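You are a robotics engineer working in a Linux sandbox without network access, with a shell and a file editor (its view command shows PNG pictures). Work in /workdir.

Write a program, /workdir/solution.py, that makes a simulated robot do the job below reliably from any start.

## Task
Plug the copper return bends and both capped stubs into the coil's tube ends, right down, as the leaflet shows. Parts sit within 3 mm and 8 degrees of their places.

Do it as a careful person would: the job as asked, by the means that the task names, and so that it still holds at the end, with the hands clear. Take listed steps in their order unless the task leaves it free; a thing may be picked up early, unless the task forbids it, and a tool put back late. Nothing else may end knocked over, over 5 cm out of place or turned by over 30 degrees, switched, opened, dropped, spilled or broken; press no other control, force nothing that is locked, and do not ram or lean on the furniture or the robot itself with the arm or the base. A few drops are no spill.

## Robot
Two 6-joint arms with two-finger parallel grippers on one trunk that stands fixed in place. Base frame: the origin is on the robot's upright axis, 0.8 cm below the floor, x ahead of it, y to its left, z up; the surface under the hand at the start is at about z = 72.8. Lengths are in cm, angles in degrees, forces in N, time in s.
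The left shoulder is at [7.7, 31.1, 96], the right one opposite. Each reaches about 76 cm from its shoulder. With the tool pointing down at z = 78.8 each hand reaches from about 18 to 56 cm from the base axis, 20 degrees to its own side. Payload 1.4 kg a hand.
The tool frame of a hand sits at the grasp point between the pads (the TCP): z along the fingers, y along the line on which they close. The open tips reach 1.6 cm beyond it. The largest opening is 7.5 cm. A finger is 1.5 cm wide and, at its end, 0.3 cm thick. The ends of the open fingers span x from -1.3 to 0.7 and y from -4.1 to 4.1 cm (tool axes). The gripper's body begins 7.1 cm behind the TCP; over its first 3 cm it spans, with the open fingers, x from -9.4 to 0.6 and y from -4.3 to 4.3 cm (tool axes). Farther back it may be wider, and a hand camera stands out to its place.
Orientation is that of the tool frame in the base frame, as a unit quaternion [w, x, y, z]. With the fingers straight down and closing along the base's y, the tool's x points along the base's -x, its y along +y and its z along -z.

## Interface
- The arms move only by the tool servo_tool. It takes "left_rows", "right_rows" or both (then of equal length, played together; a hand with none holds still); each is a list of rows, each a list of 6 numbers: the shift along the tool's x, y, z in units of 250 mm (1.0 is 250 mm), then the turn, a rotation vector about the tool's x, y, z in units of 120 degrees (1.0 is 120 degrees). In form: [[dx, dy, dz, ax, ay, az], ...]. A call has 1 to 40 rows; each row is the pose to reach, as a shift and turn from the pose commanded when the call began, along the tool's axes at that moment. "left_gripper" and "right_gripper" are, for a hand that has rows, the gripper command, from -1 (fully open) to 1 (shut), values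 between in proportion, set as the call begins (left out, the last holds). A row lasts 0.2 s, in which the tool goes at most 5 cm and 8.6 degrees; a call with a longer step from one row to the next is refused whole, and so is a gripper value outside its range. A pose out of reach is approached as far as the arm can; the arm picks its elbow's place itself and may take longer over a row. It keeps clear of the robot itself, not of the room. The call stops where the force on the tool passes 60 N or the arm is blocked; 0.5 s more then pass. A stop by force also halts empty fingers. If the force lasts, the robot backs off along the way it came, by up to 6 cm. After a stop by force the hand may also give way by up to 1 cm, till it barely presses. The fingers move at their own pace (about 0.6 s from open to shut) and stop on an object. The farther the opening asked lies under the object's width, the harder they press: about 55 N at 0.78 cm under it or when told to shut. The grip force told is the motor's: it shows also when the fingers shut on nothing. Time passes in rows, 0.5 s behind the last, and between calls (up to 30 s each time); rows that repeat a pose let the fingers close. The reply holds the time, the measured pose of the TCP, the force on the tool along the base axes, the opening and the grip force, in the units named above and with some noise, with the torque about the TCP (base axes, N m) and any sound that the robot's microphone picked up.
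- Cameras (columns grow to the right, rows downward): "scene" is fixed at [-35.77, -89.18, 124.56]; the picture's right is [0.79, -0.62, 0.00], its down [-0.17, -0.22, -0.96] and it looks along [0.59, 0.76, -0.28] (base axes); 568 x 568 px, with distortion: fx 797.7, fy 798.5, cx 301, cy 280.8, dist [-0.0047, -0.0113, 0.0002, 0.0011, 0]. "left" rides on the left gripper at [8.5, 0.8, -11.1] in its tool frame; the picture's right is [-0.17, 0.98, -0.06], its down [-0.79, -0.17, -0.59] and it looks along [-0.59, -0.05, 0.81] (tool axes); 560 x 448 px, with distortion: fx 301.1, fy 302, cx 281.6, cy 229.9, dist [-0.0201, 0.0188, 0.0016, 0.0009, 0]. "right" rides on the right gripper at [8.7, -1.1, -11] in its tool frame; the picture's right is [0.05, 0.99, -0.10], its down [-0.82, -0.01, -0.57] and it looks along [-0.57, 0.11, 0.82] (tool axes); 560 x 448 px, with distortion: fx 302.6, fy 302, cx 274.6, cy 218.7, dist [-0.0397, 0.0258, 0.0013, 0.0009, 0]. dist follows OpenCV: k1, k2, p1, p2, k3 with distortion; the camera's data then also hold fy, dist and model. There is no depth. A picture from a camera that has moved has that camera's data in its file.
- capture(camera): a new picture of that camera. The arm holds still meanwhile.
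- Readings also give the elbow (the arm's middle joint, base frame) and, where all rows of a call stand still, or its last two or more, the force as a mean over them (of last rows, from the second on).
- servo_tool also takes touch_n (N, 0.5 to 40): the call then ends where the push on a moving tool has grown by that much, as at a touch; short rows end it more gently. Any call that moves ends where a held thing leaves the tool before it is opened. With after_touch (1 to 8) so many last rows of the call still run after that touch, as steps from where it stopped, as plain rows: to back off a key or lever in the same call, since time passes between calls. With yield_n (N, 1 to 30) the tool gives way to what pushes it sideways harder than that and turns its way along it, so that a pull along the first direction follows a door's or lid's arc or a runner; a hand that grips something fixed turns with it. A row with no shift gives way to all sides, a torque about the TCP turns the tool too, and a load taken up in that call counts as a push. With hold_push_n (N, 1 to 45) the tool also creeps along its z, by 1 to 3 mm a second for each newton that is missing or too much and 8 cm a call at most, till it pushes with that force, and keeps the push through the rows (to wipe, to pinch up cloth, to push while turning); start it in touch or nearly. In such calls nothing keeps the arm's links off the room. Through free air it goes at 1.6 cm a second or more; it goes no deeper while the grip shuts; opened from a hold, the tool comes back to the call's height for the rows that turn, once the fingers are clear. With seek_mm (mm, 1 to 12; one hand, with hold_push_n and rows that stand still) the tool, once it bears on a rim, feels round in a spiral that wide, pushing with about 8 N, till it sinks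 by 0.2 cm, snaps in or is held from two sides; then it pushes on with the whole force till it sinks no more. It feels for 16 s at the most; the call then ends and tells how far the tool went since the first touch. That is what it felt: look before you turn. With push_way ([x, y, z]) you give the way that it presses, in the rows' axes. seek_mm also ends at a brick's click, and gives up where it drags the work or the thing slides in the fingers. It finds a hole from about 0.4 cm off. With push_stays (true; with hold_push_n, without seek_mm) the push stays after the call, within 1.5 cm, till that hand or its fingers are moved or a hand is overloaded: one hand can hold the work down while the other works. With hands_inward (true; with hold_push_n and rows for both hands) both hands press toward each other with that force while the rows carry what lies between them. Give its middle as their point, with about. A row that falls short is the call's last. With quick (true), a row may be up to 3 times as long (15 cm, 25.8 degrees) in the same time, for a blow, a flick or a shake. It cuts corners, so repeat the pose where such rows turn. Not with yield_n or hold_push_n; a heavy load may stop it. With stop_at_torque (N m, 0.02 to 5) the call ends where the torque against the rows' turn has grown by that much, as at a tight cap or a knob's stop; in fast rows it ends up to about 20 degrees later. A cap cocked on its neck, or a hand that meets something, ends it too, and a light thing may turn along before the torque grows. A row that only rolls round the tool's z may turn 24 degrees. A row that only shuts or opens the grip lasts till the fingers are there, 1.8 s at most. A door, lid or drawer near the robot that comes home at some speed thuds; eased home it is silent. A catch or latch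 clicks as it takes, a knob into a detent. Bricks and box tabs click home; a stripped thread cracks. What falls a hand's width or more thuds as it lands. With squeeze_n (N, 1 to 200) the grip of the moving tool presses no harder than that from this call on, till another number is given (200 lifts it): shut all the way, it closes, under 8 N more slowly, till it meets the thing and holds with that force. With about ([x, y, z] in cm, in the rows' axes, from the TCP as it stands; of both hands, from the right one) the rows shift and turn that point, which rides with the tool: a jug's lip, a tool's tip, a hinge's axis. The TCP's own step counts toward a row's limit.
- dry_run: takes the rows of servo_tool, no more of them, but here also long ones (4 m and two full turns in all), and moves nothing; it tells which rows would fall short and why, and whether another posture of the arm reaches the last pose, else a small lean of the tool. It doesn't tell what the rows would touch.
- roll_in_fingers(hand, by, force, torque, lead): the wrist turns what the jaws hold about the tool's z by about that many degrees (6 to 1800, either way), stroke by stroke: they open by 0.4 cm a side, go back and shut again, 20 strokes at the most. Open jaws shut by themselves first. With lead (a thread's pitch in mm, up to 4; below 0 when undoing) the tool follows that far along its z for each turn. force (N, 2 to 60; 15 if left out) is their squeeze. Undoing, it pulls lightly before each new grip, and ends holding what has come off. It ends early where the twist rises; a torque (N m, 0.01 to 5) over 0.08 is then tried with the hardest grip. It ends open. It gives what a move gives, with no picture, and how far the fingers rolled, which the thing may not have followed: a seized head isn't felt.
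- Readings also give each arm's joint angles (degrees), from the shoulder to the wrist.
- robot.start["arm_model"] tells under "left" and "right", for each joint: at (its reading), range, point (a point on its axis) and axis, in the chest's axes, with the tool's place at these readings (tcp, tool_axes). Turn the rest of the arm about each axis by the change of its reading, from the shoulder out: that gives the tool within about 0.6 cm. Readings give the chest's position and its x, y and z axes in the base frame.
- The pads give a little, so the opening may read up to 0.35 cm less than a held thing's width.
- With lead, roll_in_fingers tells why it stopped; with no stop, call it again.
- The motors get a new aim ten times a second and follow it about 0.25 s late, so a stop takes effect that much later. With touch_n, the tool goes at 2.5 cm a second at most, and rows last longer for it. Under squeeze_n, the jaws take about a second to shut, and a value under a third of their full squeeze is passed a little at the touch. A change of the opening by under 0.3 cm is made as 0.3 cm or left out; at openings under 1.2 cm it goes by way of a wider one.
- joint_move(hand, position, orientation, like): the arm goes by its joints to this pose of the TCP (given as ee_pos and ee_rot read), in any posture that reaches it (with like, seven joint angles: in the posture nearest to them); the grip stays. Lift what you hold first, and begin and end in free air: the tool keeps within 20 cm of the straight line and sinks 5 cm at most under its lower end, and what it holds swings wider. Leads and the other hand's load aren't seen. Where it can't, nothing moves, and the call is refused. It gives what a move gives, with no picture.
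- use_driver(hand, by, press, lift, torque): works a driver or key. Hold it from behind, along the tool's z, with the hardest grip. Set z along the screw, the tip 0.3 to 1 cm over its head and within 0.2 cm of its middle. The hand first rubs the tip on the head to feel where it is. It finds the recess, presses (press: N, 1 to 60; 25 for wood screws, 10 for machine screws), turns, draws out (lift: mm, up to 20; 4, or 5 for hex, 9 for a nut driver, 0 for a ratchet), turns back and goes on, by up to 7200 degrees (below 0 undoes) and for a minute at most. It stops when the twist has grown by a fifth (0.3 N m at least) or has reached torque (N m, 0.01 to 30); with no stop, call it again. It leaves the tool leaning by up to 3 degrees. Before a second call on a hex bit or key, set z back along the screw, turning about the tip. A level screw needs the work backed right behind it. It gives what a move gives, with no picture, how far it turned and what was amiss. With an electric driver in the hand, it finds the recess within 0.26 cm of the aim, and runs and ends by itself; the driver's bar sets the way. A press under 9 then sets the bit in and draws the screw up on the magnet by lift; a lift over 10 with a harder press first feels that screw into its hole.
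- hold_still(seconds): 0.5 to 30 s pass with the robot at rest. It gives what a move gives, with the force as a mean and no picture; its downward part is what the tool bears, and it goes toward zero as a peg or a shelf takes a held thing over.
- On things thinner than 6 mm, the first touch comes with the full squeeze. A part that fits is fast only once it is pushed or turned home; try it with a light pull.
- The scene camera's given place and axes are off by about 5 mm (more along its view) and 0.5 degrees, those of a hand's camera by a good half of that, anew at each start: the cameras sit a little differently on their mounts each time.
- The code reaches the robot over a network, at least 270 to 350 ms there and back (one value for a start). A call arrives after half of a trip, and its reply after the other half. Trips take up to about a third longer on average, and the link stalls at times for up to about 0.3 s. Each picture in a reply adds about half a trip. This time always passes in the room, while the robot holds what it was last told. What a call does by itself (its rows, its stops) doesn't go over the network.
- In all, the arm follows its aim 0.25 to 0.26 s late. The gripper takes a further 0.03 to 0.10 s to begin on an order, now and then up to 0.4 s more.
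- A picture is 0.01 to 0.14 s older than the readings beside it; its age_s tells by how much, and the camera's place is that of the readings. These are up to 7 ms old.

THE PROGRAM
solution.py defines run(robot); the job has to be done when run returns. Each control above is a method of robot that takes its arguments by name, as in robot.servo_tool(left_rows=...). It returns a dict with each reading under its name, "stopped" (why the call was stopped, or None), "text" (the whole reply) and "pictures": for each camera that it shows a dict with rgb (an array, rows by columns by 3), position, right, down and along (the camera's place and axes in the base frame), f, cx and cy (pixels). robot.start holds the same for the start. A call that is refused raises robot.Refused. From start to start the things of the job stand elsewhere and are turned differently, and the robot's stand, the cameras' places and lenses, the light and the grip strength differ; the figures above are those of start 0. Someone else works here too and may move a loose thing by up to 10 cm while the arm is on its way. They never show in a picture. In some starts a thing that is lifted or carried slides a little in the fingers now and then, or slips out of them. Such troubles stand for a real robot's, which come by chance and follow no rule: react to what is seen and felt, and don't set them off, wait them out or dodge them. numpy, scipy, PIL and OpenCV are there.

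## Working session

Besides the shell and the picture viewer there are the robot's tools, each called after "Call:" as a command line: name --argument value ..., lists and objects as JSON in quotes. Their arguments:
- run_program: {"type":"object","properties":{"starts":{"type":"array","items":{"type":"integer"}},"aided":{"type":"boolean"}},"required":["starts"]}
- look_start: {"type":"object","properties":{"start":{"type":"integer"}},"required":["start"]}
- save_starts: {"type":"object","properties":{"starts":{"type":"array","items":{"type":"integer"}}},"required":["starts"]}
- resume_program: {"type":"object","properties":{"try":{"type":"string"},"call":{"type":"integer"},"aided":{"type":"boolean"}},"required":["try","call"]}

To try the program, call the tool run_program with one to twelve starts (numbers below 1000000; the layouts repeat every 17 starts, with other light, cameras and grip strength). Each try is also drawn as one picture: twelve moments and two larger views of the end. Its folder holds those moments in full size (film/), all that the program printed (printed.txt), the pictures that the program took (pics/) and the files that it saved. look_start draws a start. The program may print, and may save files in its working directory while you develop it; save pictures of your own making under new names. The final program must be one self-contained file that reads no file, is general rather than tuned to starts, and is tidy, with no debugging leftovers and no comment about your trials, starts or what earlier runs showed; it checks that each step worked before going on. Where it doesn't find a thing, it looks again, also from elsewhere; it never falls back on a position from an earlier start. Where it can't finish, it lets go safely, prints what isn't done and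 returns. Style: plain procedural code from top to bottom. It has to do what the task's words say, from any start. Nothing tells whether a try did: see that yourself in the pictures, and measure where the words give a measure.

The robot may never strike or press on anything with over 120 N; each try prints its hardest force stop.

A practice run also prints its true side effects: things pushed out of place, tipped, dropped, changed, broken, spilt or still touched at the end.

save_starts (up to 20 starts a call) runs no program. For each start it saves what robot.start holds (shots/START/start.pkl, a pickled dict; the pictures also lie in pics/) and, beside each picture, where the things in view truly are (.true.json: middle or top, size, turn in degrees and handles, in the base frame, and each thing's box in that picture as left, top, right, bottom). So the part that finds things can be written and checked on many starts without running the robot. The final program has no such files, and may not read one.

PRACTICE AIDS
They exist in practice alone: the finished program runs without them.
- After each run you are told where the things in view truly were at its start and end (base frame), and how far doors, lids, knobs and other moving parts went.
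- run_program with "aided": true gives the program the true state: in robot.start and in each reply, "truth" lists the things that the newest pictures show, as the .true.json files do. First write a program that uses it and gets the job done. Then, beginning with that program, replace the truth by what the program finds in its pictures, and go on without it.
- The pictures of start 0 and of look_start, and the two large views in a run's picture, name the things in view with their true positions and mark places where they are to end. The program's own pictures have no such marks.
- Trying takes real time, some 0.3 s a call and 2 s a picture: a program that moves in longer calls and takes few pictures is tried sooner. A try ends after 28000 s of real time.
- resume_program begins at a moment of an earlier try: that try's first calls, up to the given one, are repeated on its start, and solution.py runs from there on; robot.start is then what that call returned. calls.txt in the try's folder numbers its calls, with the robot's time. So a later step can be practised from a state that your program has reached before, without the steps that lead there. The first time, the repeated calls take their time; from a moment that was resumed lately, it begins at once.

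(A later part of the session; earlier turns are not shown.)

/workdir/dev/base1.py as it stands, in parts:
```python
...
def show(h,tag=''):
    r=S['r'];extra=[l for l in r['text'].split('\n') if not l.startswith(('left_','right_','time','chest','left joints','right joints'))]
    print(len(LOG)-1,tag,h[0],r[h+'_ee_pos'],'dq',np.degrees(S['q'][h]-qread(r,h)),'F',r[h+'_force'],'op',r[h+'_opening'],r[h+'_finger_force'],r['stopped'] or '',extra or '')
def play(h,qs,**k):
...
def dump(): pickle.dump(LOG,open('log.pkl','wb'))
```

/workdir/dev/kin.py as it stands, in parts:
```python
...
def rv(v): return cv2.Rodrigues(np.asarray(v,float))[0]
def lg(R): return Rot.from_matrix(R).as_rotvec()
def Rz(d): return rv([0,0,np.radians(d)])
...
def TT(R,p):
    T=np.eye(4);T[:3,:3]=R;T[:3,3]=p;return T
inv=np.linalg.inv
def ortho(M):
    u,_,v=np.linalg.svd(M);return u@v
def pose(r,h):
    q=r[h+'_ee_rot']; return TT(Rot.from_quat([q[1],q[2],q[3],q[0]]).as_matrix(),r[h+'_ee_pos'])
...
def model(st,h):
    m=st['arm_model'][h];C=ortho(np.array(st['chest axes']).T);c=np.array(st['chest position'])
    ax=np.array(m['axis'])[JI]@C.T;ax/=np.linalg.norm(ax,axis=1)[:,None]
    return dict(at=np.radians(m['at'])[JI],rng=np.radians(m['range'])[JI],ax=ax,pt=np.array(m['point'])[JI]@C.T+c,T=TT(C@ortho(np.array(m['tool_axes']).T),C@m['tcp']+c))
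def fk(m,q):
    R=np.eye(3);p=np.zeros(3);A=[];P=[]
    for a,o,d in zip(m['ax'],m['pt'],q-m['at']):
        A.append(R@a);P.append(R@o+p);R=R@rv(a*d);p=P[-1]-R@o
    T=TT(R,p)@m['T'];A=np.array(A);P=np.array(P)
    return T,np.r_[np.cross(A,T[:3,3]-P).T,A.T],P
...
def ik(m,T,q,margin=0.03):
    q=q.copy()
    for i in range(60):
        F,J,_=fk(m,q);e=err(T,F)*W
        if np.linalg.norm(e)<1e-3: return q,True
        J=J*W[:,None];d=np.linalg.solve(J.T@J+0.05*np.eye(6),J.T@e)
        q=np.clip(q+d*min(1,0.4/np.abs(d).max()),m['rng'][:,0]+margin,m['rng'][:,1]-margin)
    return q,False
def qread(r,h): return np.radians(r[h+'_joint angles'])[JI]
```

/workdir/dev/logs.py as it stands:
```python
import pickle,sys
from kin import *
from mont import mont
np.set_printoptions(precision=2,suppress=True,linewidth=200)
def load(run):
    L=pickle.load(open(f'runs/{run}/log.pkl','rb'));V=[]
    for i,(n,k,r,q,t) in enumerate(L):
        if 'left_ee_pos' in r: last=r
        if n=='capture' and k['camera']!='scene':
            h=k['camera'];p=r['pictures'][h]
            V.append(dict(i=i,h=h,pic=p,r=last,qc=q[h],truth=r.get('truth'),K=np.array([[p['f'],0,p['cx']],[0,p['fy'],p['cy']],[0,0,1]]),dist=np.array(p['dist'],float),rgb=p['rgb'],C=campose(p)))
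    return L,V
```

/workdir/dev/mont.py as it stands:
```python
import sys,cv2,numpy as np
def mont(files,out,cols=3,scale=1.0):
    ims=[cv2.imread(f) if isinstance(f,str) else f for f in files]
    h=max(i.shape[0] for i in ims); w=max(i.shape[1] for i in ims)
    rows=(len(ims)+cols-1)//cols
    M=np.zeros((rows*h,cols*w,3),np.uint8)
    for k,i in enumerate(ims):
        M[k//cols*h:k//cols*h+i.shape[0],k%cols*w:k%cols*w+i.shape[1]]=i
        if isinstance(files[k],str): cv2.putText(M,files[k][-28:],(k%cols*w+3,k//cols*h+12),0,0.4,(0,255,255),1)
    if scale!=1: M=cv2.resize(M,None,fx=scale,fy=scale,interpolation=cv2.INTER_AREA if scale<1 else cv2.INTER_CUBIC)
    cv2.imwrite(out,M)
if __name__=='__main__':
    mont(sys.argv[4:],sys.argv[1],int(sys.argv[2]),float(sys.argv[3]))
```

View /workdir/v/a.png

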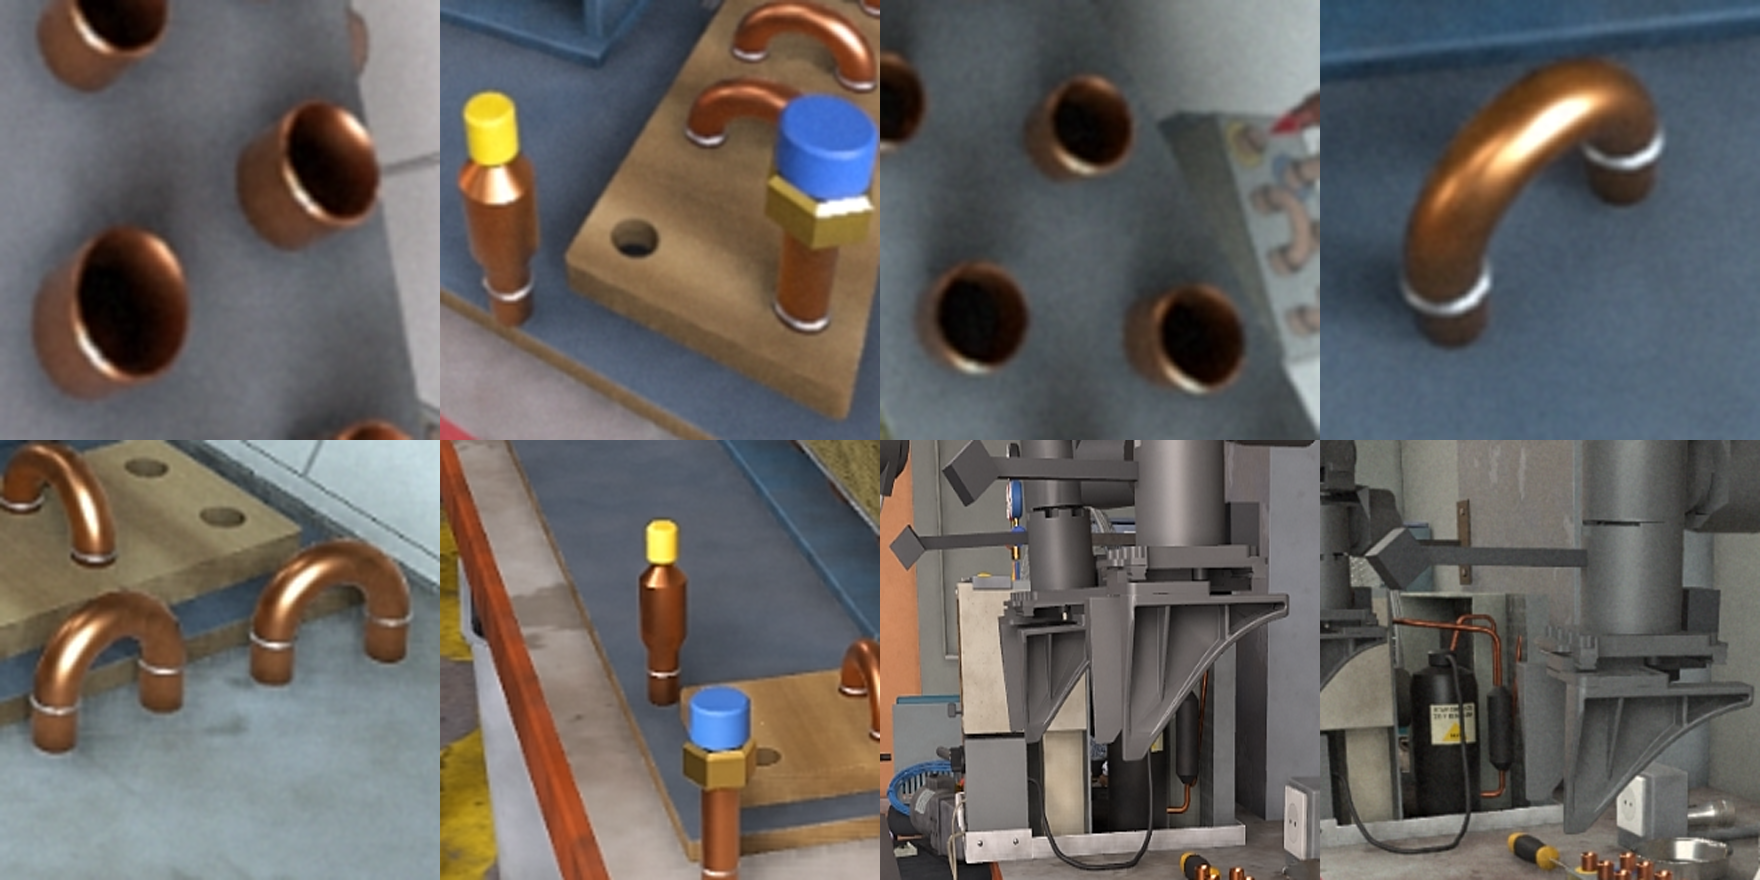

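```bash
cd /workdir; cat > dev/vis.py <<'E'
from kin import *
from scipy import ndimage as ndi
PITCH=3.6
HOLES=np.array([[s*PITCH*3**.5/4,(3.5-s*.25-i)*PITCH,0] for s in(-1,1) for i in range(8)])
G=dict(r=0.78,h=1.45)
def unit(v): return v/(np.linalg.norm(v,axis=-1,keepdims=True)+1e-12)
def app(T,P): return P@T[:3,:3].T+T[:3,3]
def proj(v,C,P):
    X=(P-C[:3,3])@C[:3,:3];z=np.maximum(X[...,2],0.5);x=X[...,0]/z;y=X[...,1]/z
    k1,k2,p1,p2,_=v['dist'];r2=np.minimum(x*x+y*y,2.5);g=1+k1*r2+k2*r2*r2
    K=v['K']
    return np.stack([K[0,0]*(x*g+2*p1*x*y+p2*(r2+2*x*x))+K[0,2],K[1,1]*(y*g+p1*(r2+2*y*y)+2*p2*x*y)+K[1,2]],-1)
def samp(im,uv):
    uv=np.asarray(uv,np.float32);sh=uv.shape[:-1];u=uv.reshape(-1,sh[-1],2)
    return cv2.remap(im,u,None,cv2.INTER_LINEAR).reshape(sh+im.shape[2:])
def gripmask(v,Ct,op,pad=0.4):
    m=np.zeros(v['rgb'].shape[:2],np.uint8);o=op/2
    for s in(-1,1):
        P=np.array([[x,s*(o+y),z] for z,xs,t in((1.6,(0.7,-0.3),0.3),(-5.5,(0.7,-6),3.4),(-7.1,(0.7,-9.4),3.4)) for x in xs for y in(0,t)])
        cv2.fillConvexPoly(m,cv2.convexHull(np.int32(proj(v,Ct,P))),1)
    P=np.array([[x,y,z] for x in(0.6,-9.4) for y in(-o-3,o+3) for z in(-6,-13)])
    cv2.fillConvexPoly(m,cv2.convexHull(np.int32(proj(v,Ct,P))),1)
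    return m
def prep(v):
    h=v['h'];Ct=inv(pose(v['r'],h))@v['C'];g=gripmask(v,Ct,v['r'][h+'_opening'])
    v['hand']=cv2.dilate(g,np.ones((15,15),np.uint8))
    im=v['rgb'].astype(np.float32);core=cv2.erode(g,np.ones((25,25),np.uint8))>0
    px=cv2.blur(im,(5,5))[core]+1;w=np.median(px/px[:,1:2],0);im=im/w.astype(np.float32)
    v['im']=cv2.GaussianBlur(im,(0,0),0.6);v['w']=w
    b=cv2.GaussianBlur(im,(0,0),0.8)+8
    v['red']=np.log(b[...,0]/b[...,1]);v['yel']=np.log(b[...,1]/b[...,2])
    v['cu']=np.clip((v['red']-0.12)/0.25,0,1)*np.clip((v['yel']+0.02)/0.1,0,1)
def find_coil(v,z=84.7):
    res=0.25;best=(-1,)
    for yaw in range(-21,22,3):
        gx,gy=np.meshgrid(np.arange(25,75,res),np.arange(-45,50,res),indexing='ij')
        P=np.stack([gx,gy,gx*0+z],-1)@Rz(yaw).T
        top=samp(v['cu']*(1-v['hand']),proj(v,v['C'],P))
        blob=np.minimum(cv2.GaussianBlur(top,(0,0),1.8)-cv2.GaussianBlur(top,(0,0),6),0.4)
        for s in np.arange(0.84,1.2,0.025):
            k=np.int32(np.round(HOLES[:,:2]*s/res));a,b=10,68
            sc=sum(blob[a+i:blob.shape[0]-a+i,b+j:blob.shape[1]-b+j] for i,j in k)
            i,j=np.unravel_index(sc.argmax(),sc.shape)
            if sc[i,j]>best[0]: best=(sc[i,j],P[i+a,j+b],yaw,s)
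    return best
def cups(eye,r,h):
    d=eye-HOLES;az=np.arctan2(d[:,1],d[:,0])[:,None];half=np.arccos(np.minimum(1,r/np.hypot(d[:,0],d[:,1])))[:,None]
    u=np.linspace(-1,1,9)*0.9;ub=np.linspace(-1,1,7)*0.85
    a=np.c_[az+np.pi+u*(np.pi-half),az+ub*half,az+half*[1,1,1,-1,-1,-1]]
    z=np.r_[u*0,ub*0-1,[-.2,-.5,-.8]*2];side=np.r_[u*0,ub*0,[1]*6]>0
    N=np.stack([np.cos(a),np.sin(a),a*0],-1);P=HOLES[:,None]+r*N+np.outer(z*h,[0,0,1])
    Tn=np.cross([0,0,1],N);Tn[:,side]=[0,0,1]
    return P.reshape(-1,3),N.reshape(-1,3),Tn.reshape(-1,3),np.tile(z,16)
def normals(v,C,P,N,Tn):
    uv=proj(v,C,P);t=unit(proj(v,C,P+0.01*Tn)-uv);n=np.c_[t[:,1],-t[:,0]]
    n*=np.sign(((proj(v,C,P+0.01*N)-uv)*n).sum(1))[:,None];return uv,n
def edges(v,uv,n,w):
    o=np.arange(-w-3,w+3.01,0.5);g=uv[:,None]+o[:,None]*n[:,None];t=np.c_[-n[:,1],n[:,0]][:,None]
    im=(samp(v['im'],g)+samp(v['im'],g+t)+samp(v['im'],g-t))/3;cu=samp(v['cu'],g)
    c=ndi.uniform_filter1d(cu,5,axis=1);gate=np.clip(c[:,2:-10]-c[:,10:-2],0,1)
    d=im[:,7:-5]-im[:,5:-7]
    ch=np.maximum(0,-(d[...,0]-0.5*(d[...,1]+d[...,2])))
    mag=np.sqrt(G.get('lum',0.3)*d.mean(-1)**2+ch**2)
    k=(mag*gate).argmax(1);i=np.arange(len(k))
    for _ in range(2):
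        k=np.clip(k,1,mag.shape[1]-2);k=k-1+np.argmax([mag[i,k-1],mag[i,k],mag[i,k+1]],0)
    ok=(k>0)&(k<mag.shape[1]-1);k=np.clip(k,1,mag.shape[1]-2)
    a,b,c=mag[i,k-1],mag[i,k],mag[i,k+1]
    return o[6:-6][k]+0.5*np.clip(0.5*(a-c)/(a-2*b+c-1e-6),-1,1),gate[i,k]*ok*np.clip(b/8,0,1)
def fit_coil(v,C,ws=(7,4,3,2,2)):
    H,Wd=v['cu'].shape
    for w in ws:
        P,N,Tn,z=cups(C[:3,3],G['r'],G['h']);uv,n=normals(v,C,P,N,Tn)
        m=v['hand'].copy()
        for c in uv.reshape(16,-1,2): cv2.fillConvexPoly(m,cv2.convexHull(np.int32(np.round(c))),1)
        ok=(samp(np.float32(1-m),(uv+3*n)[None])[0]>0.9)&(samp(np.float32(1-v['hand']),(uv-3*n)[None])[0]>0.9)
        if ok.sum()<30: return None
        idx=np.nonzero(ok)[0];P,N,uv,n,z=P[ok],N[ok],uv[ok],n[ok],z[ok];d,q=edges(v,uv,n,w);tg=uv+d[:,None]*n
        for it in range(4):
            uv=proj(v,C,P);r=((tg-uv)*n).sum(1)
            J=np.array([((proj(v,C,P+1e-3*e)-uv)*n).sum(1)/1e-3 for e in list(np.eye(3))+[np.cross(a,P) for a in np.eye(3)]]+[np.ones(len(P))]).T
            x=np.zeros(7)
            for _ in range(3):
                wt=q/(1+((r-J@x)/(0.25*w))**2);A=J.T@(J*wt[:,None])+1e-3*np.eye(7);x=np.linalg.solve(A,J.T@(wt*r))
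            C=inv(TT(rv(x[3:6]),x[:3]))@C
    return dict(C=C,P=P,N=N,z=z,n=n,tg=tg,wt=wt,r=r-J@x,A=A,bias=x[6],J=J,idx=idx)
def start_coil(v):
    sc,p,yaw,s=find_coil(v);X=HOLES*s@Rz(yaw).T+p;uv=proj(v,v['C'],X)
    eye=v['C'][:3,3];T=TT(Rz(yaw),eye+(p-eye)/s+[0,0,G['h']/2]);C=inv(T)@v['C']
    m=ndi.binary_fill_holes(cv2.morphologyEx(np.uint8(v['cu']>0.5),cv2.MORPH_CLOSE,np.ones((3,3))));lab,n=ndi.label(m)
    cen=np.array([np.mean([c.min(0),c.max(0)],0)[0] for c in cv2.findContours(np.uint8(m),cv2.RETR_EXTERNAL,1)[0] if len(c)>25 and not v['hand'][c[:,0,1],c[:,0,0]].any()])
    P=HOLES-[0,0,G['h']/2];x0=np.zeros(6)
    for it in range(12):
        uv=proj(v,C,P);D=cen[None]-uv[:,None];k=np.linalg.norm(D,axis=2).argmin(1);r=D[np.arange(16),k]
        wt=np.repeat(1/(1+(np.linalg.norm(r,axis=1)/max(2,7-it))**2)**2,2)
        J=np.array([(proj(v,C,P+1e-3*e)-uv).ravel()/1e-3 for e in list(np.eye(3))+[np.cross(a,P) for a in np.eye(3)]]).T
        Lm=np.diag([.5,.5,.5,1000,1000,1000]);x=np.linalg.solve(J.T@(J*wt[:,None])+Lm,J.T@(wt*r.ravel())-Lm@x0);x0+=x;C=inv(TT(rv(x[3:6]),x[:3]))@C
    return sc,C
E
cat > dev/t3.py <<'E'
from logs import *
from vis import *
out={}
for s in (1,7,14):
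    L,V=load(f'005_start{s}');F=[]
    for v in V:
        if v['r'][v['h']+'_ee_pos'][2]<89: continue
        prep(v);sc,C=start_coil(v);f=fit_coil(v,C)
        if f is None: continue
        v['f']=f;v['sc']=sc;F.append(v)
    print(s,' '.join(f"{v['sc']:.1f}/{v['f']['wt'].mean():.2f}/{np.median(np.abs(v['f']['r'])):.2f}/{v['f']['bias']:.1f}" for v in F[::3]))
    out[s]=[{k:v[k] for k in('i','h','r','qc','C','f','sc','K','dist')} for v in F]
    for v in out[s]: v['r']={k:x for k,x in v['r'].items() if k!='pictures'}
    if s==7:
        ims=[]
        for v in F[::14]:
            c=np.int32(np.median(v['f']['tg'],0));im=cv2.resize(v['rgb'][...,::-1],None,fx=3,fy=3,interpolation=cv2.INTER_CUBIC)
            for p,t in zip(proj(v,v['f']['C'],v['f']['P']),v['f']['tg']):
                cv2.circle(im,tuple(np.int32(p*3+1.5)),1,(0,255,0),-1);cv2.circle(im,tuple(np.int32(t*3+1.5)),1,(255,0,255),-1)
            y,x=np.clip(c[1]*3-200,0,900),np.clip(c[0]*3-280,0,1100);ims.append(im[y:y+400,x:x+560])
        mont(ims[:6],'v/a.png',3)
pickle.dump(out,open('v/fits.pkl','wb'))
E
time python3 dev/t3.py
```

```text
1 6.0/0.65/0.20/-0.5 6.3/0.63/0.21/-0.5 6.1/0.65/0.24/-0.5 6.0/0.66/0.21/-0.5 5.6/0.53/0.29/-0.5 4.3/0.44/0.31/-0.4 6.4/0.68/0.19/-0.5 5.9/0.67/0.22/-0.5 5.9/0.66/0.15/-0.5 6.4/0.58/0.20/-0.5 6.4/0.57/0.24/-0.4 5.9/0.54/0.21/-0.5 4.7/0.58/0.24/-0.4 6.4/0.65/0.20/-0.4 3.5/0.13/1.20/0.1 6.4/0.69/0.15/-0.6 6.1/0.69/0.19/-0.6 4.4/0.52/0.25/-0.6 5.9/0.69/0.21/-0.5 6.2/0.75/0.16/-0.6 4.4/0.53/0.26/-0.5 4.0/0.54/0.22/-0.6 5.2/0.64/0.20/-0.6 6.3/0.66/0.15/-0.5 4.4/0.51/0.29/-0.5 5.5/0.68/0.17/-0.5 5.7/0.57/0.20/-0.5 6.4/0.69/0.18/-0.5
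7 6.0/0.73/0.17/-0.4 5.9/0.69/0.18/-0.4 5.2/0.70/0.19/-0.3 6.4/0.70/0.19/-0.4 5.6/0.69/0.18/-0.4 4.4/0.48/0.30/-0.4 6.4/0.70/0.21/-0.4 6.4/0.74/0.17/-0.4 5.6/0.74/0.15/-0.4 5.9/0.66/0.17/-0.4 6.0/0.71/0.17/-0.4 5.6/0.67/0.15/-0.4 5.9/0.64/0.19/-0.4 6.4/0.71/0.18/-0.4 6.4/0.70/0.15/-0.5 5.9/0.71/0.14/-0.5 5.6/0.70/0.19/-0.4 4.8/0.69/0.16/-0.5 6.4/0.71/0.16/-0.5 6.0/0.69/0.17/-0.5 6.4/0.65/0.20/-0.5 5.1/0.71/0.14/-0.5 5.7/0.67/0.17/-0.5 4.4/0.72/0.15/-0.5 3.8/0.44/0.31/-0.6 4.7/0.58/0.16/-0.5 4.7/0.65/0.19/-0.5 6.4/0.69/0.16/-0.5
14 6.4/0.69/0.15/-0.4 6.4/0.61/0.16/-0.5 6.3/0.68/0.16/-0.3 4.8/0.59/0.19/-0.4 4.9/0.47/0.28/-0.4 4.4/0.59/0.19/-0.4 4.9/0.61/0.17/-0.4 6.4/0.65/0.16/-0.4 5.1/0.59/0.21/-0.5 5.8/0.57/0.22/-0.5 5.7/0.62/0.20/-0.6 5.7/0.60/0.22/-0.5 6.4/0.62/0.19/-0.5 6.4/0.70/0.15/-0.4 6.4/0.74/0.15/-0.4 6.3/0.68/0.18/-0.2 6.4/0.73/0.14/-0.4 4.2/0.53/0.21/-0.3 6.4/0.72/0.17/-0.3 6.4/0.73/0.14/-0.4 5.2/0.75/0.16/-0.3 6.4/0.72/0.14/-0.4 6.0/0.70/0.16/-0.3 6.0/0.72/0.14/-0.4 4.4/0.64/0.16/-0.4 4.7/0.67/0.15/-0.4 6.4/0.67/0.18/-0.3
real	0m34.706s
user	0m32.440s
sys	0m0.901s
```

View /workdir/v/a.png

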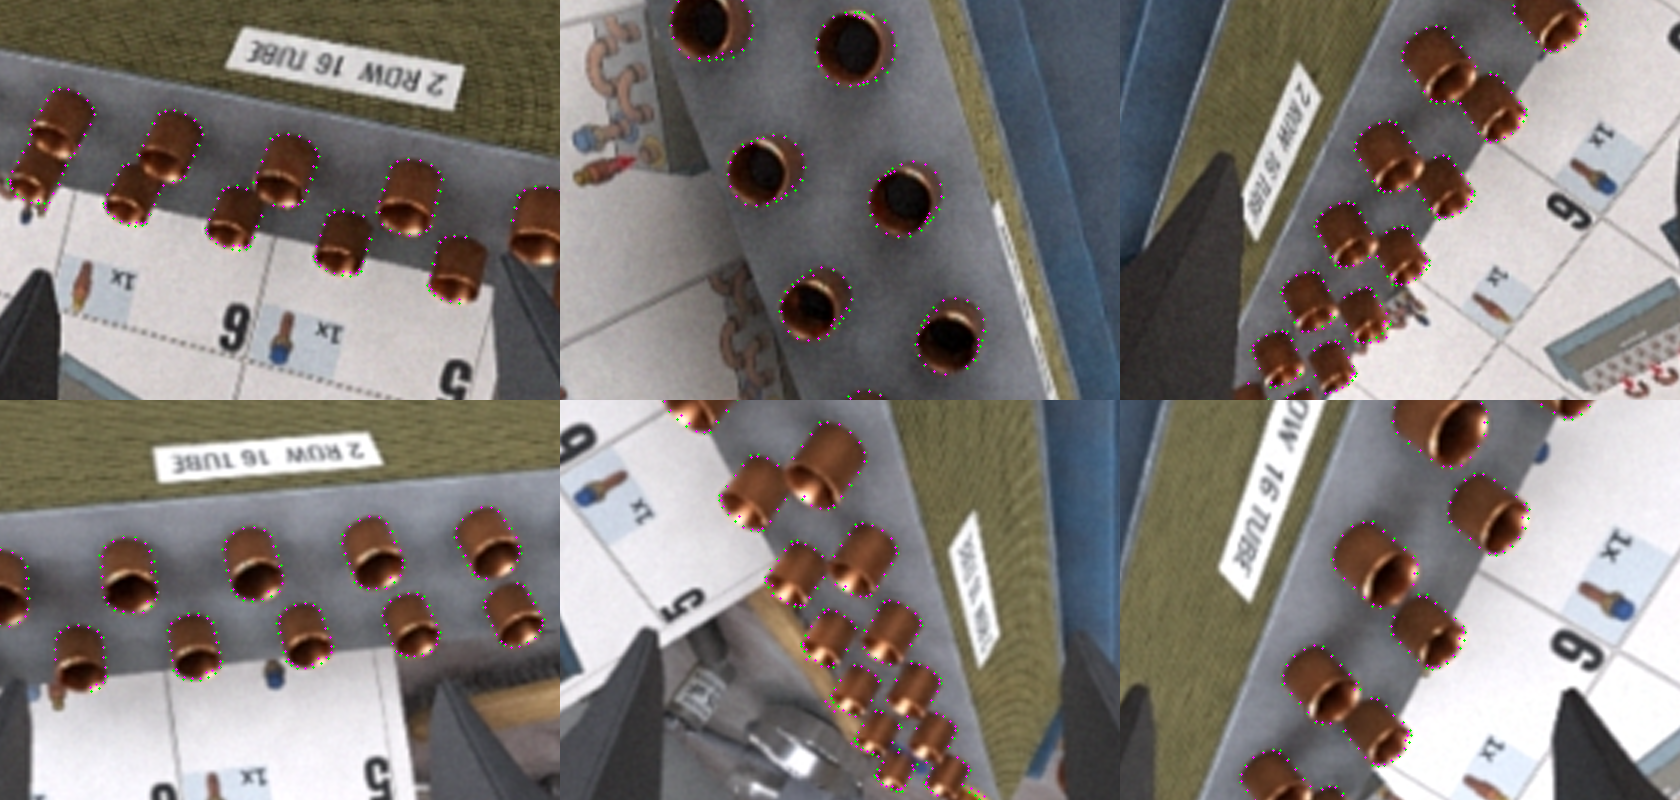

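```bash
cd /workdir; cat > dev/t4.py <<'E'
from logs import *
from vis import *
from scipy.optimize import least_squares
O=pickle.load(open('v/fits.pkl','rb'))
np.set_printoptions(precision=3)
for s,F in O.items():
    A=0;b=0
    for v in F:
        f=v['f']
        if f['wt'].mean()<0.55: continue
        P,N,z,n,C=f['P'],f['N'],f['z'],f['n'],f['C'];uv=proj(v,C,P)
        E=[N*(z==0)[:,None],N*((z<0)&(z>-1))[:,None],N*(z==-1)[:,None],np.outer(z,[0,0,1]),HOLES[f['idx']//22]*[1,0,0],np.sign(HOLES[f['idx']//22][:,:1])*[0,1,0]]
        Js=np.array([((proj(v,C,P+1e-3*e)-uv)*n).sum(1)/1e-3 for e in E]+[np.ones(len(P))]).T
        w=np.sqrt(f['wt']);Jp=f['J'][:,:6]*w[:,None];Q=np.eye(len(P))-Jp@np.linalg.pinv(Jp);Js=Q@(Js*w[:,None]);r=Q@((f['r']+f['bias'])*w)
        A=A+Js.T@Js;b=b+Js.T@r
    print(s,np.linalg.solve(A,b))
E
python3 dev/t4.py
```

```text
1 [-0.008  0.006 -0.012  0.069  0.    -0.002 -0.623]
7 [-0.013  0.003 -0.013  0.073  0.    -0.001 -0.515]
14 [-0.015  0.005 -0.008  0.071  0.    -0.001 -0.466]
```

```bash
cd /workdir; sed -i "s/G=dict(r=0.78,h=1.45)/G=dict(r=0.78,h=1.51)/; s/v\['im'\]=cv2.GaussianBlur(im,(0,0),0.6)/v['im']=cv2.GaussianBlur(128*(im\/128)**2.2,(0,0),0.6)/; s/np.clip(b\/8,0,1)/np.clip(b\/4,0,1)/" dev/vis.py; python3 dev/t3.py | cut -c1-300; python3 dev/t4.py
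cat > dev/t5.py <<'E'
from logs import *
from vis import *
from scipy.optimize import least_squares
O=pickle.load(open('v/fits.pkl','rb'))
TR={1:(49,2.8,85.4,-4,33.6),7:(51.4,-1.5,86.4,0,33.8),14:(45.9,17.7,84.4,5,32.4)}
def grav(m,q):
    T,J,P=fk(m,q);A=J[3:].T
    pts=[(1,1.3,(P[1]+P[2])/2),(2,0.9,(P[2]+P[3])/2),(3,0.46,(P[3]+2*P[4])/3),(4,0.36,P[5]),(5,0.6,app(T,np.array([-4.5,0,-8.])))]
    return np.array([sum(np.cross(c-P[j],[0,0,-9.81*w])@A[j]/100 for k,w,c in pts if k>=j) for j in range(6)])
for s,F in O.items():
  st=pickle.load(open(f'shots/{s}/start.pkl','rb'))
  for h in('left','right'):
    m=model(st,h);V=[v for v in F if v['h']==h and v['f']['wt'].mean()>0.55 and v['sc']>5]
    Ms=[inv(pose(v['r'],h))@v['C'] for v in V];M0=np.mean(Ms,0);M0[:3,:3]=ortho(M0[:3,:3])
    for v in V:
        v['q']=ik(m,v['C']@inv(M0),qread(v['r'],h),-1)[0];v['g']=grav(m,v['q']);v['L']=np.linalg.cholesky(inv(inv(v['f']['A'])[:6,:6]*0.3**2+np.diag([.01]*3+[5e-4]*3)**2)).T
    def res(x,mode,full=False):
        B=TT(Rz(x[3]),x[:3]);sc=x[4];M=M0@TT(rv(np.radians(x[8:11])),x[5:8]);o=[];E=[]
        for v in V:
            g=v['g'];d=np.degrees(v['qc']-v['q'])
            dq=x[11:17]+x[17:23]*g*('g' in mode)+x[23:29]*np.tanh(g/0.1)*('s' in mode)+x[29:35]*np.tanh(d*2)*('d' in mode)+x[35:41]*(v['q']-V[0]['q'])*('l' in mode)
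            C=inv(B)@fk(m,v['q']+np.radians(dq))[0]@M;C[:3,3]/=sc
            D=v['f']['C']@inv(C);e=np.r_[D[:3,3],lg(D[:3,:3])];o.append(v['L']@e);E.append(e)
        if full: return np.array(E)*[1,1,1,57,57,57],np.array(o)
        return np.r_[np.ravel(o),x[5:8]/.3,x[8:11]/.3,x[11:]/3]
    t=TR[s];x0=np.r_[t[:4],1,np.zeros(36)]
    for mode in('','g','gs','gd','gl'):
        x=least_squares(res,x0,args=(mode,),loss='soft_l1',f_scale=2,max_nfev=15).x;E,o=res(x,mode,True)
        print(s,h,mode.ljust(4),'rms',np.median(np.abs(E),0)*1.5,'chi %.2f'%(np.median(np.abs(o))*1.5),'B',x[:4]-t[:4],'L %.2f'%(t[4]/x[4]),'off',x[11:17],*[x[17+6*i:23+6*i] for i,c in enumerate('gsdl') if c in mode])
E
time python3 dev/t5.py
```

```text
1 6.0/0.57/0.23/-0.2 6.3/0.58/0.22/-0.2 6.1/0.62/0.20/-0.2 6.0/0.59/0.22/-0.2 5.6/0.48/0.24/-0.1 4.3/0.40/0.27/-0.1 6.4/0.63/0.22/-0.2 5.9/0.62/0.20/-0.2 5.9/0.60/0.16/-0.2 6.4/0.50/0.21/-0.0 6.4/0.56/0.16/0.0 5.9/0.44/0.24/-0.1 4.7/0.51/0.24/0.0 6.4/0.57/0.20/-0.1 3.5/0.12/1.10/0.0 6.4/0.64/0.16/-0
7 6.0/0.66/0.18/-0.1 5.9/0.65/0.18/-0.1 5.2/0.63/0.21/-0.1 6.4/0.68/0.19/-0.2 5.6/0.66/0.17/-0.1 4.4/0.45/0.27/-0.1 6.4/0.68/0.18/-0.1 6.4/0.68/0.19/-0.1 5.6/0.69/0.14/-0.2 5.9/0.63/0.17/-0.1 6.0/0.67/0.16/-0.1 5.6/0.60/0.17/-0.1 5.9/0.62/0.17/-0.1 6.4/0.67/0.19/-0.1 6.4/0.64/0.17/-0.1 5.9/0.65/0.17
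14 6.4/0.62/0.16/-0.1 6.4/0.55/0.22/-0.2 6.3/0.60/0.20/-0.1 4.8/0.51/0.21/-0.1 4.9/0.47/0.22/-0.2 4.4/0.59/0.15/-0.2 4.9/0.61/0.15/-0.2 6.4/0.62/0.16/-0.1 5.1/0.53/0.25/-0.2 5.8/0.53/0.25/-0.2 5.7/0.56/0.22/-0.3 5.7/0.55/0.26/-0.3 6.4/0.57/0.20/-0.2 6.4/0.61/0.17/-0.2 6.4/0.70/0.16/-0.2 6.3/0.62/0.2
1 [-0.011 -0.008 -0.017 -0.006 -0.     0.    -0.008]
7 [-0.013 -0.008 -0.018 -0.003  0.001 -0.     0.012]
14 [-0.015 -0.005 -0.015  0.002  0.    -0.    -0.063]
1 left      rms [0.12 0.09 0.06 0.15 0.26 0.28] chi 4.27 B [ 0.16  0.03  0.47 -0.06] L 32.83 off [ 0.03 -0.2   0.09 -0.56  0.79  0.17]
1 left g    rms [0.07 0.08 0.07 0.17 0.32 0.31] chi 5.04 B [ 0.2  -0.04  0.31 -0.09] L 32.93 off [-0.03 -0.09 -0.06 -0.44  0.48  0.16] [ 0.   -0.02  0.02  0.16  0.04 -0.  ]
1 left gs   rms [0.11 0.07 0.05 0.18 0.49 0.29] chi 5.45 B [ 0.15 -0.03  0.17 -0.13] L 33.04 off [-0.09 -0.05 -0.02 -0.23  0.38  0.13] [ 0.   -0.02  0.05  0.08  0.01 -0.  ] [-0.   -0.05 -0.02 -0.23  0.09 -0.  ]
1 left gd   rms [0.04 0.05 0.02 0.13 0.26 0.1 ] chi 2.05 B [ 0.18  0.    0.47 -0.13] L 32.83 off [-0.04 -0.69 -0.4  -0.42  0.66  0.24] [-0.    0.06  0.02  0.47  0.   -0.17] [-0.33 -0.08 -0.06 -0.12 -0.22 -0.16]
1 left gl   rms [0.07 0.09 0.05 0.15 0.19 0.28] chi 3.90 B [ 0.43 -0.11  0.22 -0.11] L 32.74 off [ 0.01 -0.4  -0.27 -0.36  0.71  0.15] [ 0.    0.04  0.    0.08 -0.01 -0.01] [ 0.07 -0.02  0.16 -0.37 -0.19 -0.05]
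1 right      rms [0.32 1.56 0.38 5.5  2.6  1.7 ] chi 39.58 B [ 0.13  0.29  0.18 -0.12] L 31.14 off [-0.03  0.29  0.37  0.29  0.07 -0.15]
1 right g    rms [0.16 0.12 0.16 0.36 0.49 0.24] chi 7.26 B [-1.    0.08 -1.05 -0.46] L 32.34 off [-0.18  0.17  0.16  0.99  0.99 -0.95] [-0.    0.1   0.32  0.37 -0.13 -0.  ]
1 right gs   rms [0.38 0.51 0.44 3.85 1.44 1.36] chi 29.77 B [-0.31  0.41 -0.16 -0.29] L 31.15 off [-0.2   0.02  0.07  0.18  0.25 -0.33] [-0.   -0.01  0.33  0.09 -0.03 -0.  ] [-0.    0.02  0.07  0.18 -0.15 -0.  ]
1 right gd   rms [0.35 0.52 0.39 3.66 1.24 1.15] chi 24.48 B [-0.44  0.55 -0.2  -0.39] L 31.49 off [-0.28  0.02  0.08  0.22  0.35 -0.4 ] [ 0.    0.04  0.34  0.12 -0.05 -0.  ] [-0.15 -0.24  0.08  0.06  0.11  0.1 ]
1 right gl   rms [0.27 0.58 0.27 2.65 0.86 0.39] chi 23.22 B [-0.59  0.68 -0.28 -0.55] L 32.19 off [-0.3   0.04  0.1   0.31  0.44 -0.59] [ 0.    0.02  0.43  0.14 -0.06 -0.  ] [-0.03 -0.04 -0.07  0.14  0.06  0.21]
7 left      rms [0.23 0.14 0.13 0.5  1.78 3.05] chi 21.71 B [ 0.1   0.03  0.05 -0.37] L 33.08 off [-0.29 -0.17 -0.21 -0.23  0.05  0.46]
7 left g    rms [0.18 0.12 0.15 0.76 1.31 1.64] chi 14.76 B [ 0.36  0.05  0.38 -0.66] L 33.19 off [-0.42 -0.   -0.04 -0.23  0.03  0.8 ] [ 0.   -0.03 -0.09 -0.11  0.07 -0.  ]
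7 left gs   rms [0.15 0.1  0.17 1.05 1.36 1.66] chi 14.95 B [ 0.38 -0.01  0.33 -0.65] L 33.05 off [-0.44 -0.02 -0.02 -0.19  0.04  0.79] [-0.   -0.04 -0.05 -0.1   0.05 -0.  ] [-0.   -0.02 -0.02 -0.19  0.27 -0.  ]
7 left gd   rms [0.15 0.14 0.14 0.77 1.34 1.58] chi 14.36 B [ 0.38  0.    0.33 -0.64] L 33.13 off [-0.43 -0.03 -0.04 -0.22  0.03  0.79] [-0.   -0.01 -0.1  -0.11  0.06 -0.  ] [-0.19 -0.07 -0.07 -0.1  -0.09 -0.11]
7 left gl   rms [0.17 0.12 0.15 0.85 1.33 1.63] chi 14.69 B [ 0.37  0.03  0.35 -0.65] L 33.13 off [-0.42 -0.01 -0.03 -0.21  0.03  0.79] [ 0.   -0.03 -0.09 -0.11  0.06 -0.  ] [ 0.14 -0.    0.02 -0.06 -0.12 -0.2 ]
7 right      rms [0.13 0.15 0.14 1.3  0.76 0.4 ] chi 11.66 B [ 0.39 -0.07  0.24  1.25] L 33.03 off [-1.    0.    0.2  -0.04 -0.73  1.58]
7 right g    rms [0.17 0.17 0.17 1.13 0.94 0.55] chi 13.87 B [ 0.37 -0.07  0.18  1.26] L 32.97 off [-1.02 -0.06  0.   -0.14 -0.7   1.59] [ 0.   -0.01  0.05 -0.06  0.   -0.  ]
7 right gs   rms [0.17 0.18 0.18 1.1  1.02 0.56] chi 13.82 B [ 0.37 -0.09  0.18  1.27] L 32.98 off [-1.01 -0.05  0.01 -0.13 -0.71  1.59] [ 0.   -0.01  0.06 -0.06  0.   -0.  ] [ 0.   -0.05  0.01 -0.13 -0.04 -0.  ]
7 right gd   rms [0.16 0.06 0.16 1.02 0.72 0.78] chi 11.31 B [ 0.34 -0.09  0.19  1.25] L 33.04 off [-1.01 -0.06  0.   -0.19 -0.68  1.58] [ 0.   -0.    0.08 -0.05  0.02  0.  ] [-0.23 -0.04 -0.01  0.02 -0.06  0.4 ]
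7 right gl   rms [0.2  0.18 0.15 1.06 0.94 0.93] chi 13.67 B [ 0.36 -0.09  0.18  1.26] L 32.97 off [-1.   -0.05  0.   -0.14 -0.7   1.58] [-0.   -0.01  0.04 -0.06  0.   -0.  ] [-0.09  0.07  0.04 -0.03  0.04 -0.36]
14 left      rms [0.08 0.09 0.16 0.53 0.34 0.28] chi 7.55 B [-0.36 -0.12  0.09  0.65] L 33.08 off [ 0.49  0.22  0.46  0.38 -0.12 -0.84]
14 left g    rms [0.22 0.15 0.16 1.22 0.88 3.34] chi 21.70 B [-0.03 -0.01  0.02  0.07] L 33.20 off [ 0.06  0.02  0.03  0.02 -0.   -0.09] [-0.   -0.02  0.16  0.03 -0.    0.  ]
14 left gs   rms [0.22 0.15 0.16 1.22 0.88 3.34] chi 21.59 B [-0.03 -0.01  0.02  0.07] L 33.20 off [ 0.06  0.02  0.03  0.01 -0.   -0.09] [-0.   -0.02  0.16  0.03 -0.    0.  ] [ 0.    0.02  0.03  0.02 -0.01  0.  ]
14 left gd   rms [0.19 0.12 0.12 0.99 0.8  2.97] chi 15.13 B [-0.05 -0.01  0.01  0.13] L 33.14 off [ 0.12  0.02  0.02  0.02 -0.01 -0.16] [ 0.    0.01  0.14  0.03 -0.01  0.  ] [-0.02 -0.09  0.06 -0.03  0.   -0.05]
14 left gl   rms [0.24 0.15 0.16 1.22 0.87 3.35] chi 22.07 B [-0.03 -0.01  0.02  0.07] L 33.21 off [ 0.06  0.02  0.03  0.02 -0.   -0.09] [-0.   -0.01  0.16  0.03 -0.    0.  ] [-0.01 -0.02  0.03 -0.02  0.01  0.02]
14 right      rms [0.23 0.1  0.14 0.24 0.37 0.32] chi 7.34 B [0.15 0.27 0.37 0.29] L 32.59 off [-0.35  0.33  0.42  0.2  -0.07  0.33]
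14 right g    rms [0.23 0.08 0.12 0.48 0.33 0.36] chi 8.92 B [-0.    0.13  0.11  0.21] L 32.64 off [-0.3   0.02  0.03 -0.02  0.    0.25] [ 0.    0.01  0.2  -0.   -0.01  0.  ]
14 right gs   rms [0.15 0.07 0.11 0.26 0.26 0.34] chi 6.60 B [0.01 0.11 0.16 0.29] L 32.49 off [-0.36  0.03  0.04 -0.05 -0.03  0.35] [ 0.   -0.01  0.22 -0.   -0.   -0.  ] [ 0.    0.03  0.04 -0.05  0.03 -0.  ]
14 right gd   rms [0.17 0.09 0.1  0.23 0.31 0.32] chi 6.53 B [0.04 0.16 0.13 0.28] L 32.77 off [-0.36  0.01  0.03 -0.03 -0.04  0.34] [ 0.    0.04  0.15 -0.02 -0.    0.  ] [-0.2  -0.13 -0.01 -0.05 -0.06  0.03]
14 right gl   rms [0.15 0.09 0.11 0.4  0.28 0.33] chi 8.56 B [-0.01  0.14  0.11  0.21] L 32.54 off [-0.32  0.01  0.03 -0.02  0.01  0.26] [ 0.    0.02  0.19  0.   -0.01  0.  ] [-0.07 -0.02  0.07 -0.03  0.01 -0.06]
real	0m57.834s
user	1m20.819s
sys	0m0.168s
```

```bash
cd /workdir; python3 - <<'E'
s=open('dev/t5.py').read()
s=s.replace("x=least_squares(res,x0,args=(mode,),loss='soft_l1',f_scale=2,max_nfev=15).x;","x=gn(lambda x:res(x,mode),x0);").replace("for mode in('','g','gs','gd','gl')","for mode in('g','gd','gdl','gdls')").replace(">0.55",">0.5").replace("x[11:]/3]","x[11:17]/3,x[17:]/.5]")
s=s.replace("for s,F in O","""def gn(f,x):
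    for it in range(6):
        r=f(x);J=np.array([(f(x+1e-4*e)-r)/1e-4 for e in np.eye(len(x))]).T if it<3 else J;w=1/np.sqrt(1+(r/3)**2) if it>1 else r*0+1
        x=x-np.linalg.solve(J.T@(J*w[:,None]),J.T@(w*r))
    return x
for s,F in O""")
open('dev/t5.py','w').write(s)
E
export OMP_NUM_THREADS=1; time python3 dev/t5.py
```

```text
1 left g    rms [0.05 0.13 0.07 0.11 0.3  0.25] chi 4.51 B [ 0.15  0.09  0.39 -0.09] L 32.82 off [ 0.   -1.3  -0.16 -0.92  0.74  0.27] [ 0.    0.08  0.11  0.68  0.45 -0.08]
1 left gd   rms [0.03 0.06 0.02 0.1  0.28 0.12] chi 2.50 B [ 0.11  0.04  0.63 -0.12] L 32.86 off [ 0.   -0.95 -0.27 -0.33  0.74  0.28] [0.   0.08 0.01 0.38 0.01 0.02] [-0.38 -0.07 -0.06 -0.12 -0.2  -0.17]
1 left gdl  rms [0.03 0.05 0.03 0.12 0.16 0.09] chi 2.22 B [-0.01  0.14  1.05 -0.08] L 32.68 off [-0.   -3.2   0.31  1.06  0.74  0.31] [ 0.    0.28 -0.13 -0.25 -0.5  -0.01] [-0.4  -0.08 -0.06 -0.11 -0.19 -0.15] [ 0.51 -0.88 -0.04 -0.93 -0.24 -0.02]
1 left gdls rms [0.03 0.05 0.03 0.12 0.16 0.08] chi 2.22 B [-0.01  0.13  1.05 -0.08] L 32.68 off [ 0.   -3.15  0.35  1.01  0.74  0.31] [ 0.    0.29 -0.14 -0.21 -0.64 -0.01] [ 0.   -0.08  0.01  0.03  0.02 -0.1 ] [-0.4  -0.08 -0.06 -0.12 -0.19 -0.15] [ 0.53 -0.9  -0.01 -0.88 -0.25 -0.02]
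1 right g    rms [0.12 0.15 0.12 0.19 0.31 0.19] chi 5.36 B [-1.58  0.    0.66  1.19] L 32.46 off [ 0.    0.67  3.86  4.64  0.56 -3.11] [ 0.   -0.01 -0.96  0.84 -0.15 -0.32]
1 right gd   rms [0.09 0.08 0.08 0.19 0.32 0.14] chi 3.43 B [-1.38  0.07  0.33  1.  ] L 32.50 off [ 0.    1.12  1.8   4.36  0.63 -2.97] [ 0.    0.01 -0.63  0.8  -0.42 -0.29] [-0.26 -0.11  0.01 -0.01 -0.06 -0.18]
1 right gdl  rms [0.05 0.07 0.05 0.13 0.29 0.09] chi 2.86 B [-0.41  0.82 -1.19  0.87] L 31.90 off [ 0.    8.72 -6.18  2.21  0.76 -2.87] [ 0.   -0.52  0.45  2.77  2.15 -0.  ] [-0.27 -0.12 -0.   -0.04 -0.06 -0.14] [-0.23  5.15  2.95  3.81  1.35 -0.1 ]
1 right gdls rms [0.04 0.05 0.05 0.15 0.33 0.11] chi 2.97 B [-0.45  0.82 -1.09  0.94] L 31.76 off [ 0.    8.04 -5.82  2.25  0.74 -2.94] [ 0.   -0.48  0.4   2.94  0.92 -0.01] [ 0.    0.16 -0.13  0.04  0.27 -0.06] [-0.27 -0.11  0.   -0.04 -0.05 -0.14] [-0.33  5.2   3.18  4.1   1.14 -0.1 ]
7 left g    rms [0.11 0.12 0.06 0.16 0.25 0.21] chi 4.71 B [ 0.74  0.11  0.34 -0.2 ] L 32.83 off [-0.    0.32 -1.09 -0.97  1.54  2.98] [0.   0.   0.1  0.22 0.05 0.19]
7 left gd   rms [0.05 0.05 0.02 0.07 0.32 0.12] chi 2.41 B [ 0.67  0.17  0.36 -0.25] L 32.69 off [ 0.   -0.48 -0.88 -0.96  1.54  2.95] [0.   0.06 0.1  0.32 0.09 0.11] [-0.27 -0.06 -0.02 -0.08 -0.17 -0.11]
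7 left gdl  rms [0.05 0.05 0.02 0.06 0.25 0.13] chi 2.39 B [ 0.64  0.24  0.74 -0.12] L 32.41 off [ 0.   -2.16 -0.73  0.48  1.57  3.04] [ 0.    0.19  0.02 -0.37 -0.03 -0.06] [-0.28 -0.06 -0.01 -0.04 -0.18 -0.11] [ 0.5  -0.34  0.09 -0.83  0.05 -0.03]
7 left gdls rms [0.04 0.05 0.03 0.06 0.23 0.13] chi 2.40 B [ 0.62  0.23  0.76 -0.14] L 32.42 off [ 0.   -2.14 -0.68  0.48  1.55  3.03] [ 0.    0.19  0.01 -0.37 -0.62 -0.05] [ 0.   -0.06 -0.02  0.    0.12 -0.49] [-0.27 -0.06 -0.01 -0.04 -0.17 -0.12] [ 0.51 -0.34  0.12 -0.78  0.02 -0.01]
7 right g    rms [0.05 0.11 0.05 0.17 0.39 0.24] chi 3.90 B [-0.84  1.05  0.64  1.71] L 32.77 off [ 0.   -2.03  1.95 -0.29 -2.21  3.69] [ 0.    0.1  -0.12  0.33 -0.66 -0.09]
7 right gd   rms [0.03 0.05 0.03 0.15 0.39 0.24] chi 3.22 B [-0.56  1.19  0.6   1.56] L 32.73 off [ 0.   -1.08  0.22 -0.18 -2.16  3.88] [ 0.    0.1   0.01  0.37 -0.92  0.11] [-0.21 -0.09 -0.05 -0.09 -0.09 -0.06]
7 right gdl  rms [0.04 0.04 0.03 0.15 0.4  0.14] chi 2.89 B [-0.38  1.34  0.45  1.49] L 31.94 off [ 0.   -3.04 -0.92  0.87 -2.09  3.95] [0.   0.31 0.02 0.06 0.44 0.03] [-0.22 -0.06 -0.03 -0.08 -0.09 -0.03] [ 0.95  0.2   1.31  0.46  0.73 -0.08]
7 right gdls rms [0.03 0.05 0.04 0.13 0.42 0.14] chi 3.01 B [-0.37  1.34  0.44  1.47] L 31.91 off [ 0.   -2.8  -1.21  0.92 -2.08  3.96] [0.   0.29 0.07 0.01 0.82 0.02] [ 0.   -0.07 -0.03  0.03 -0.13  0.25] [-0.22 -0.07 -0.03 -0.08 -0.08 -0.03] [ 0.93  0.37  1.35  0.42  0.46 -0.08]
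14 left g    rms [0.07 0.11 0.1  0.22 0.42 0.26] chi 5.06 B [-0.91 -0.06  0.51 -0.79] L 32.58 off [-0.   -1.5   2.9   0.38 -0.71 -3.41] [ 0.    0.09 -0.4   1.24  0.43  0.13]
14 left gd   rms [0.05 0.07 0.04 0.13 0.3  0.15] chi 3.13 B [-0.76 -0.07  0.62 -0.61] L 32.71 off [-0.   -1.42  0.63  0.75 -0.74 -3.2 ] [ 0.    0.1  -0.01  0.5  -0.26  0.15] [-0.22 -0.13 -0.08 -0.17 -0.2  -0.27]
14 left gdl  rms [0.03 0.06 0.03 0.16 0.25 0.15] chi 2.99 B [-0.85 -0.07  0.71 -0.61] L 32.62 off [ 0.   -2.61  2.8   0.66 -0.93 -3.19] [ 0.    0.28 -0.39  0.86  1.19  0.1 ] [-0.22 -0.13 -0.07 -0.17 -0.2  -0.25] [ 0.34 -1.12  0.07  0.08  0.98  0.  ]
14 left gdls rms [0.03 0.07 0.03 0.11 0.22 0.17] chi 2.72 B [-0.82 -0.06  0.75 -0.59] L 32.72 off [-0.   -2.13  2.81  0.32 -0.85 -3.18] [ 0.    0.21 -0.43  0.79 -0.36  0.08] [ 0.   -0.06  0.08  0.42  0.22  0.93] [-0.23 -0.12 -0.08 -0.18 -0.22 -0.24] [ 0.29 -0.81  0.06  0.08  0.72 -0.02]
14 right g    rms [0.09 0.08 0.09 0.24 0.31 0.29] chi 4.72 B [-0.35  0.62 -0.29  1.5 ] L 33.43 off [ 0.    1.04  1.14 -1.22 -0.63  0.04] [ 0.   -0.03 -0.15  1.67 -0.05 -0.12]
14 right gd   rms [0.05 0.05 0.07 0.19 0.3  0.15] chi 3.46 B [-0.39  0.6  -0.06  1.18] L 33.14 off [ 0.    1.08  1.85 -0.65 -0.51  0.39] [ 0.    0.01 -0.35  1.15 -0.61 -0.2 ] [-0.41 -0.13 -0.09 -0.14 -0.2  -0.22]
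14 right gdl  rms [0.06 0.06 0.07 0.15 0.34 0.09] chi 3.49 B [-0.4   0.61  0.13  1.16] L 32.83 off [ 0.    0.    1.63  0.24 -0.4   0.45] [ 0.    0.07 -0.35  0.68 -1.81  0.06] [-0.42 -0.12 -0.08 -0.13 -0.21 -0.21] [ 0.33  0.25  0.34 -0.23 -0.77 -0.05]
14 right gdls rms [0.05 0.06 0.06 0.15 0.34 0.09] chi 3.38 B [-0.4   0.6   0.15  1.17] L 32.81 off [ 0.   -0.01  1.39  0.28 -0.37  0.43] [ 0.    0.07 -0.32  0.66 -1.97  0.06] [ 0.   -0.    0.04  0.01  0.13  0.65] [-0.41 -0.13 -0.09 -0.14 -0.21 -0.21] [ 0.25  0.28  0.37 -0.21 -0.7  -0.07]
real	0m16.484s
user	0m16.261s
sys	0m0.048s
```

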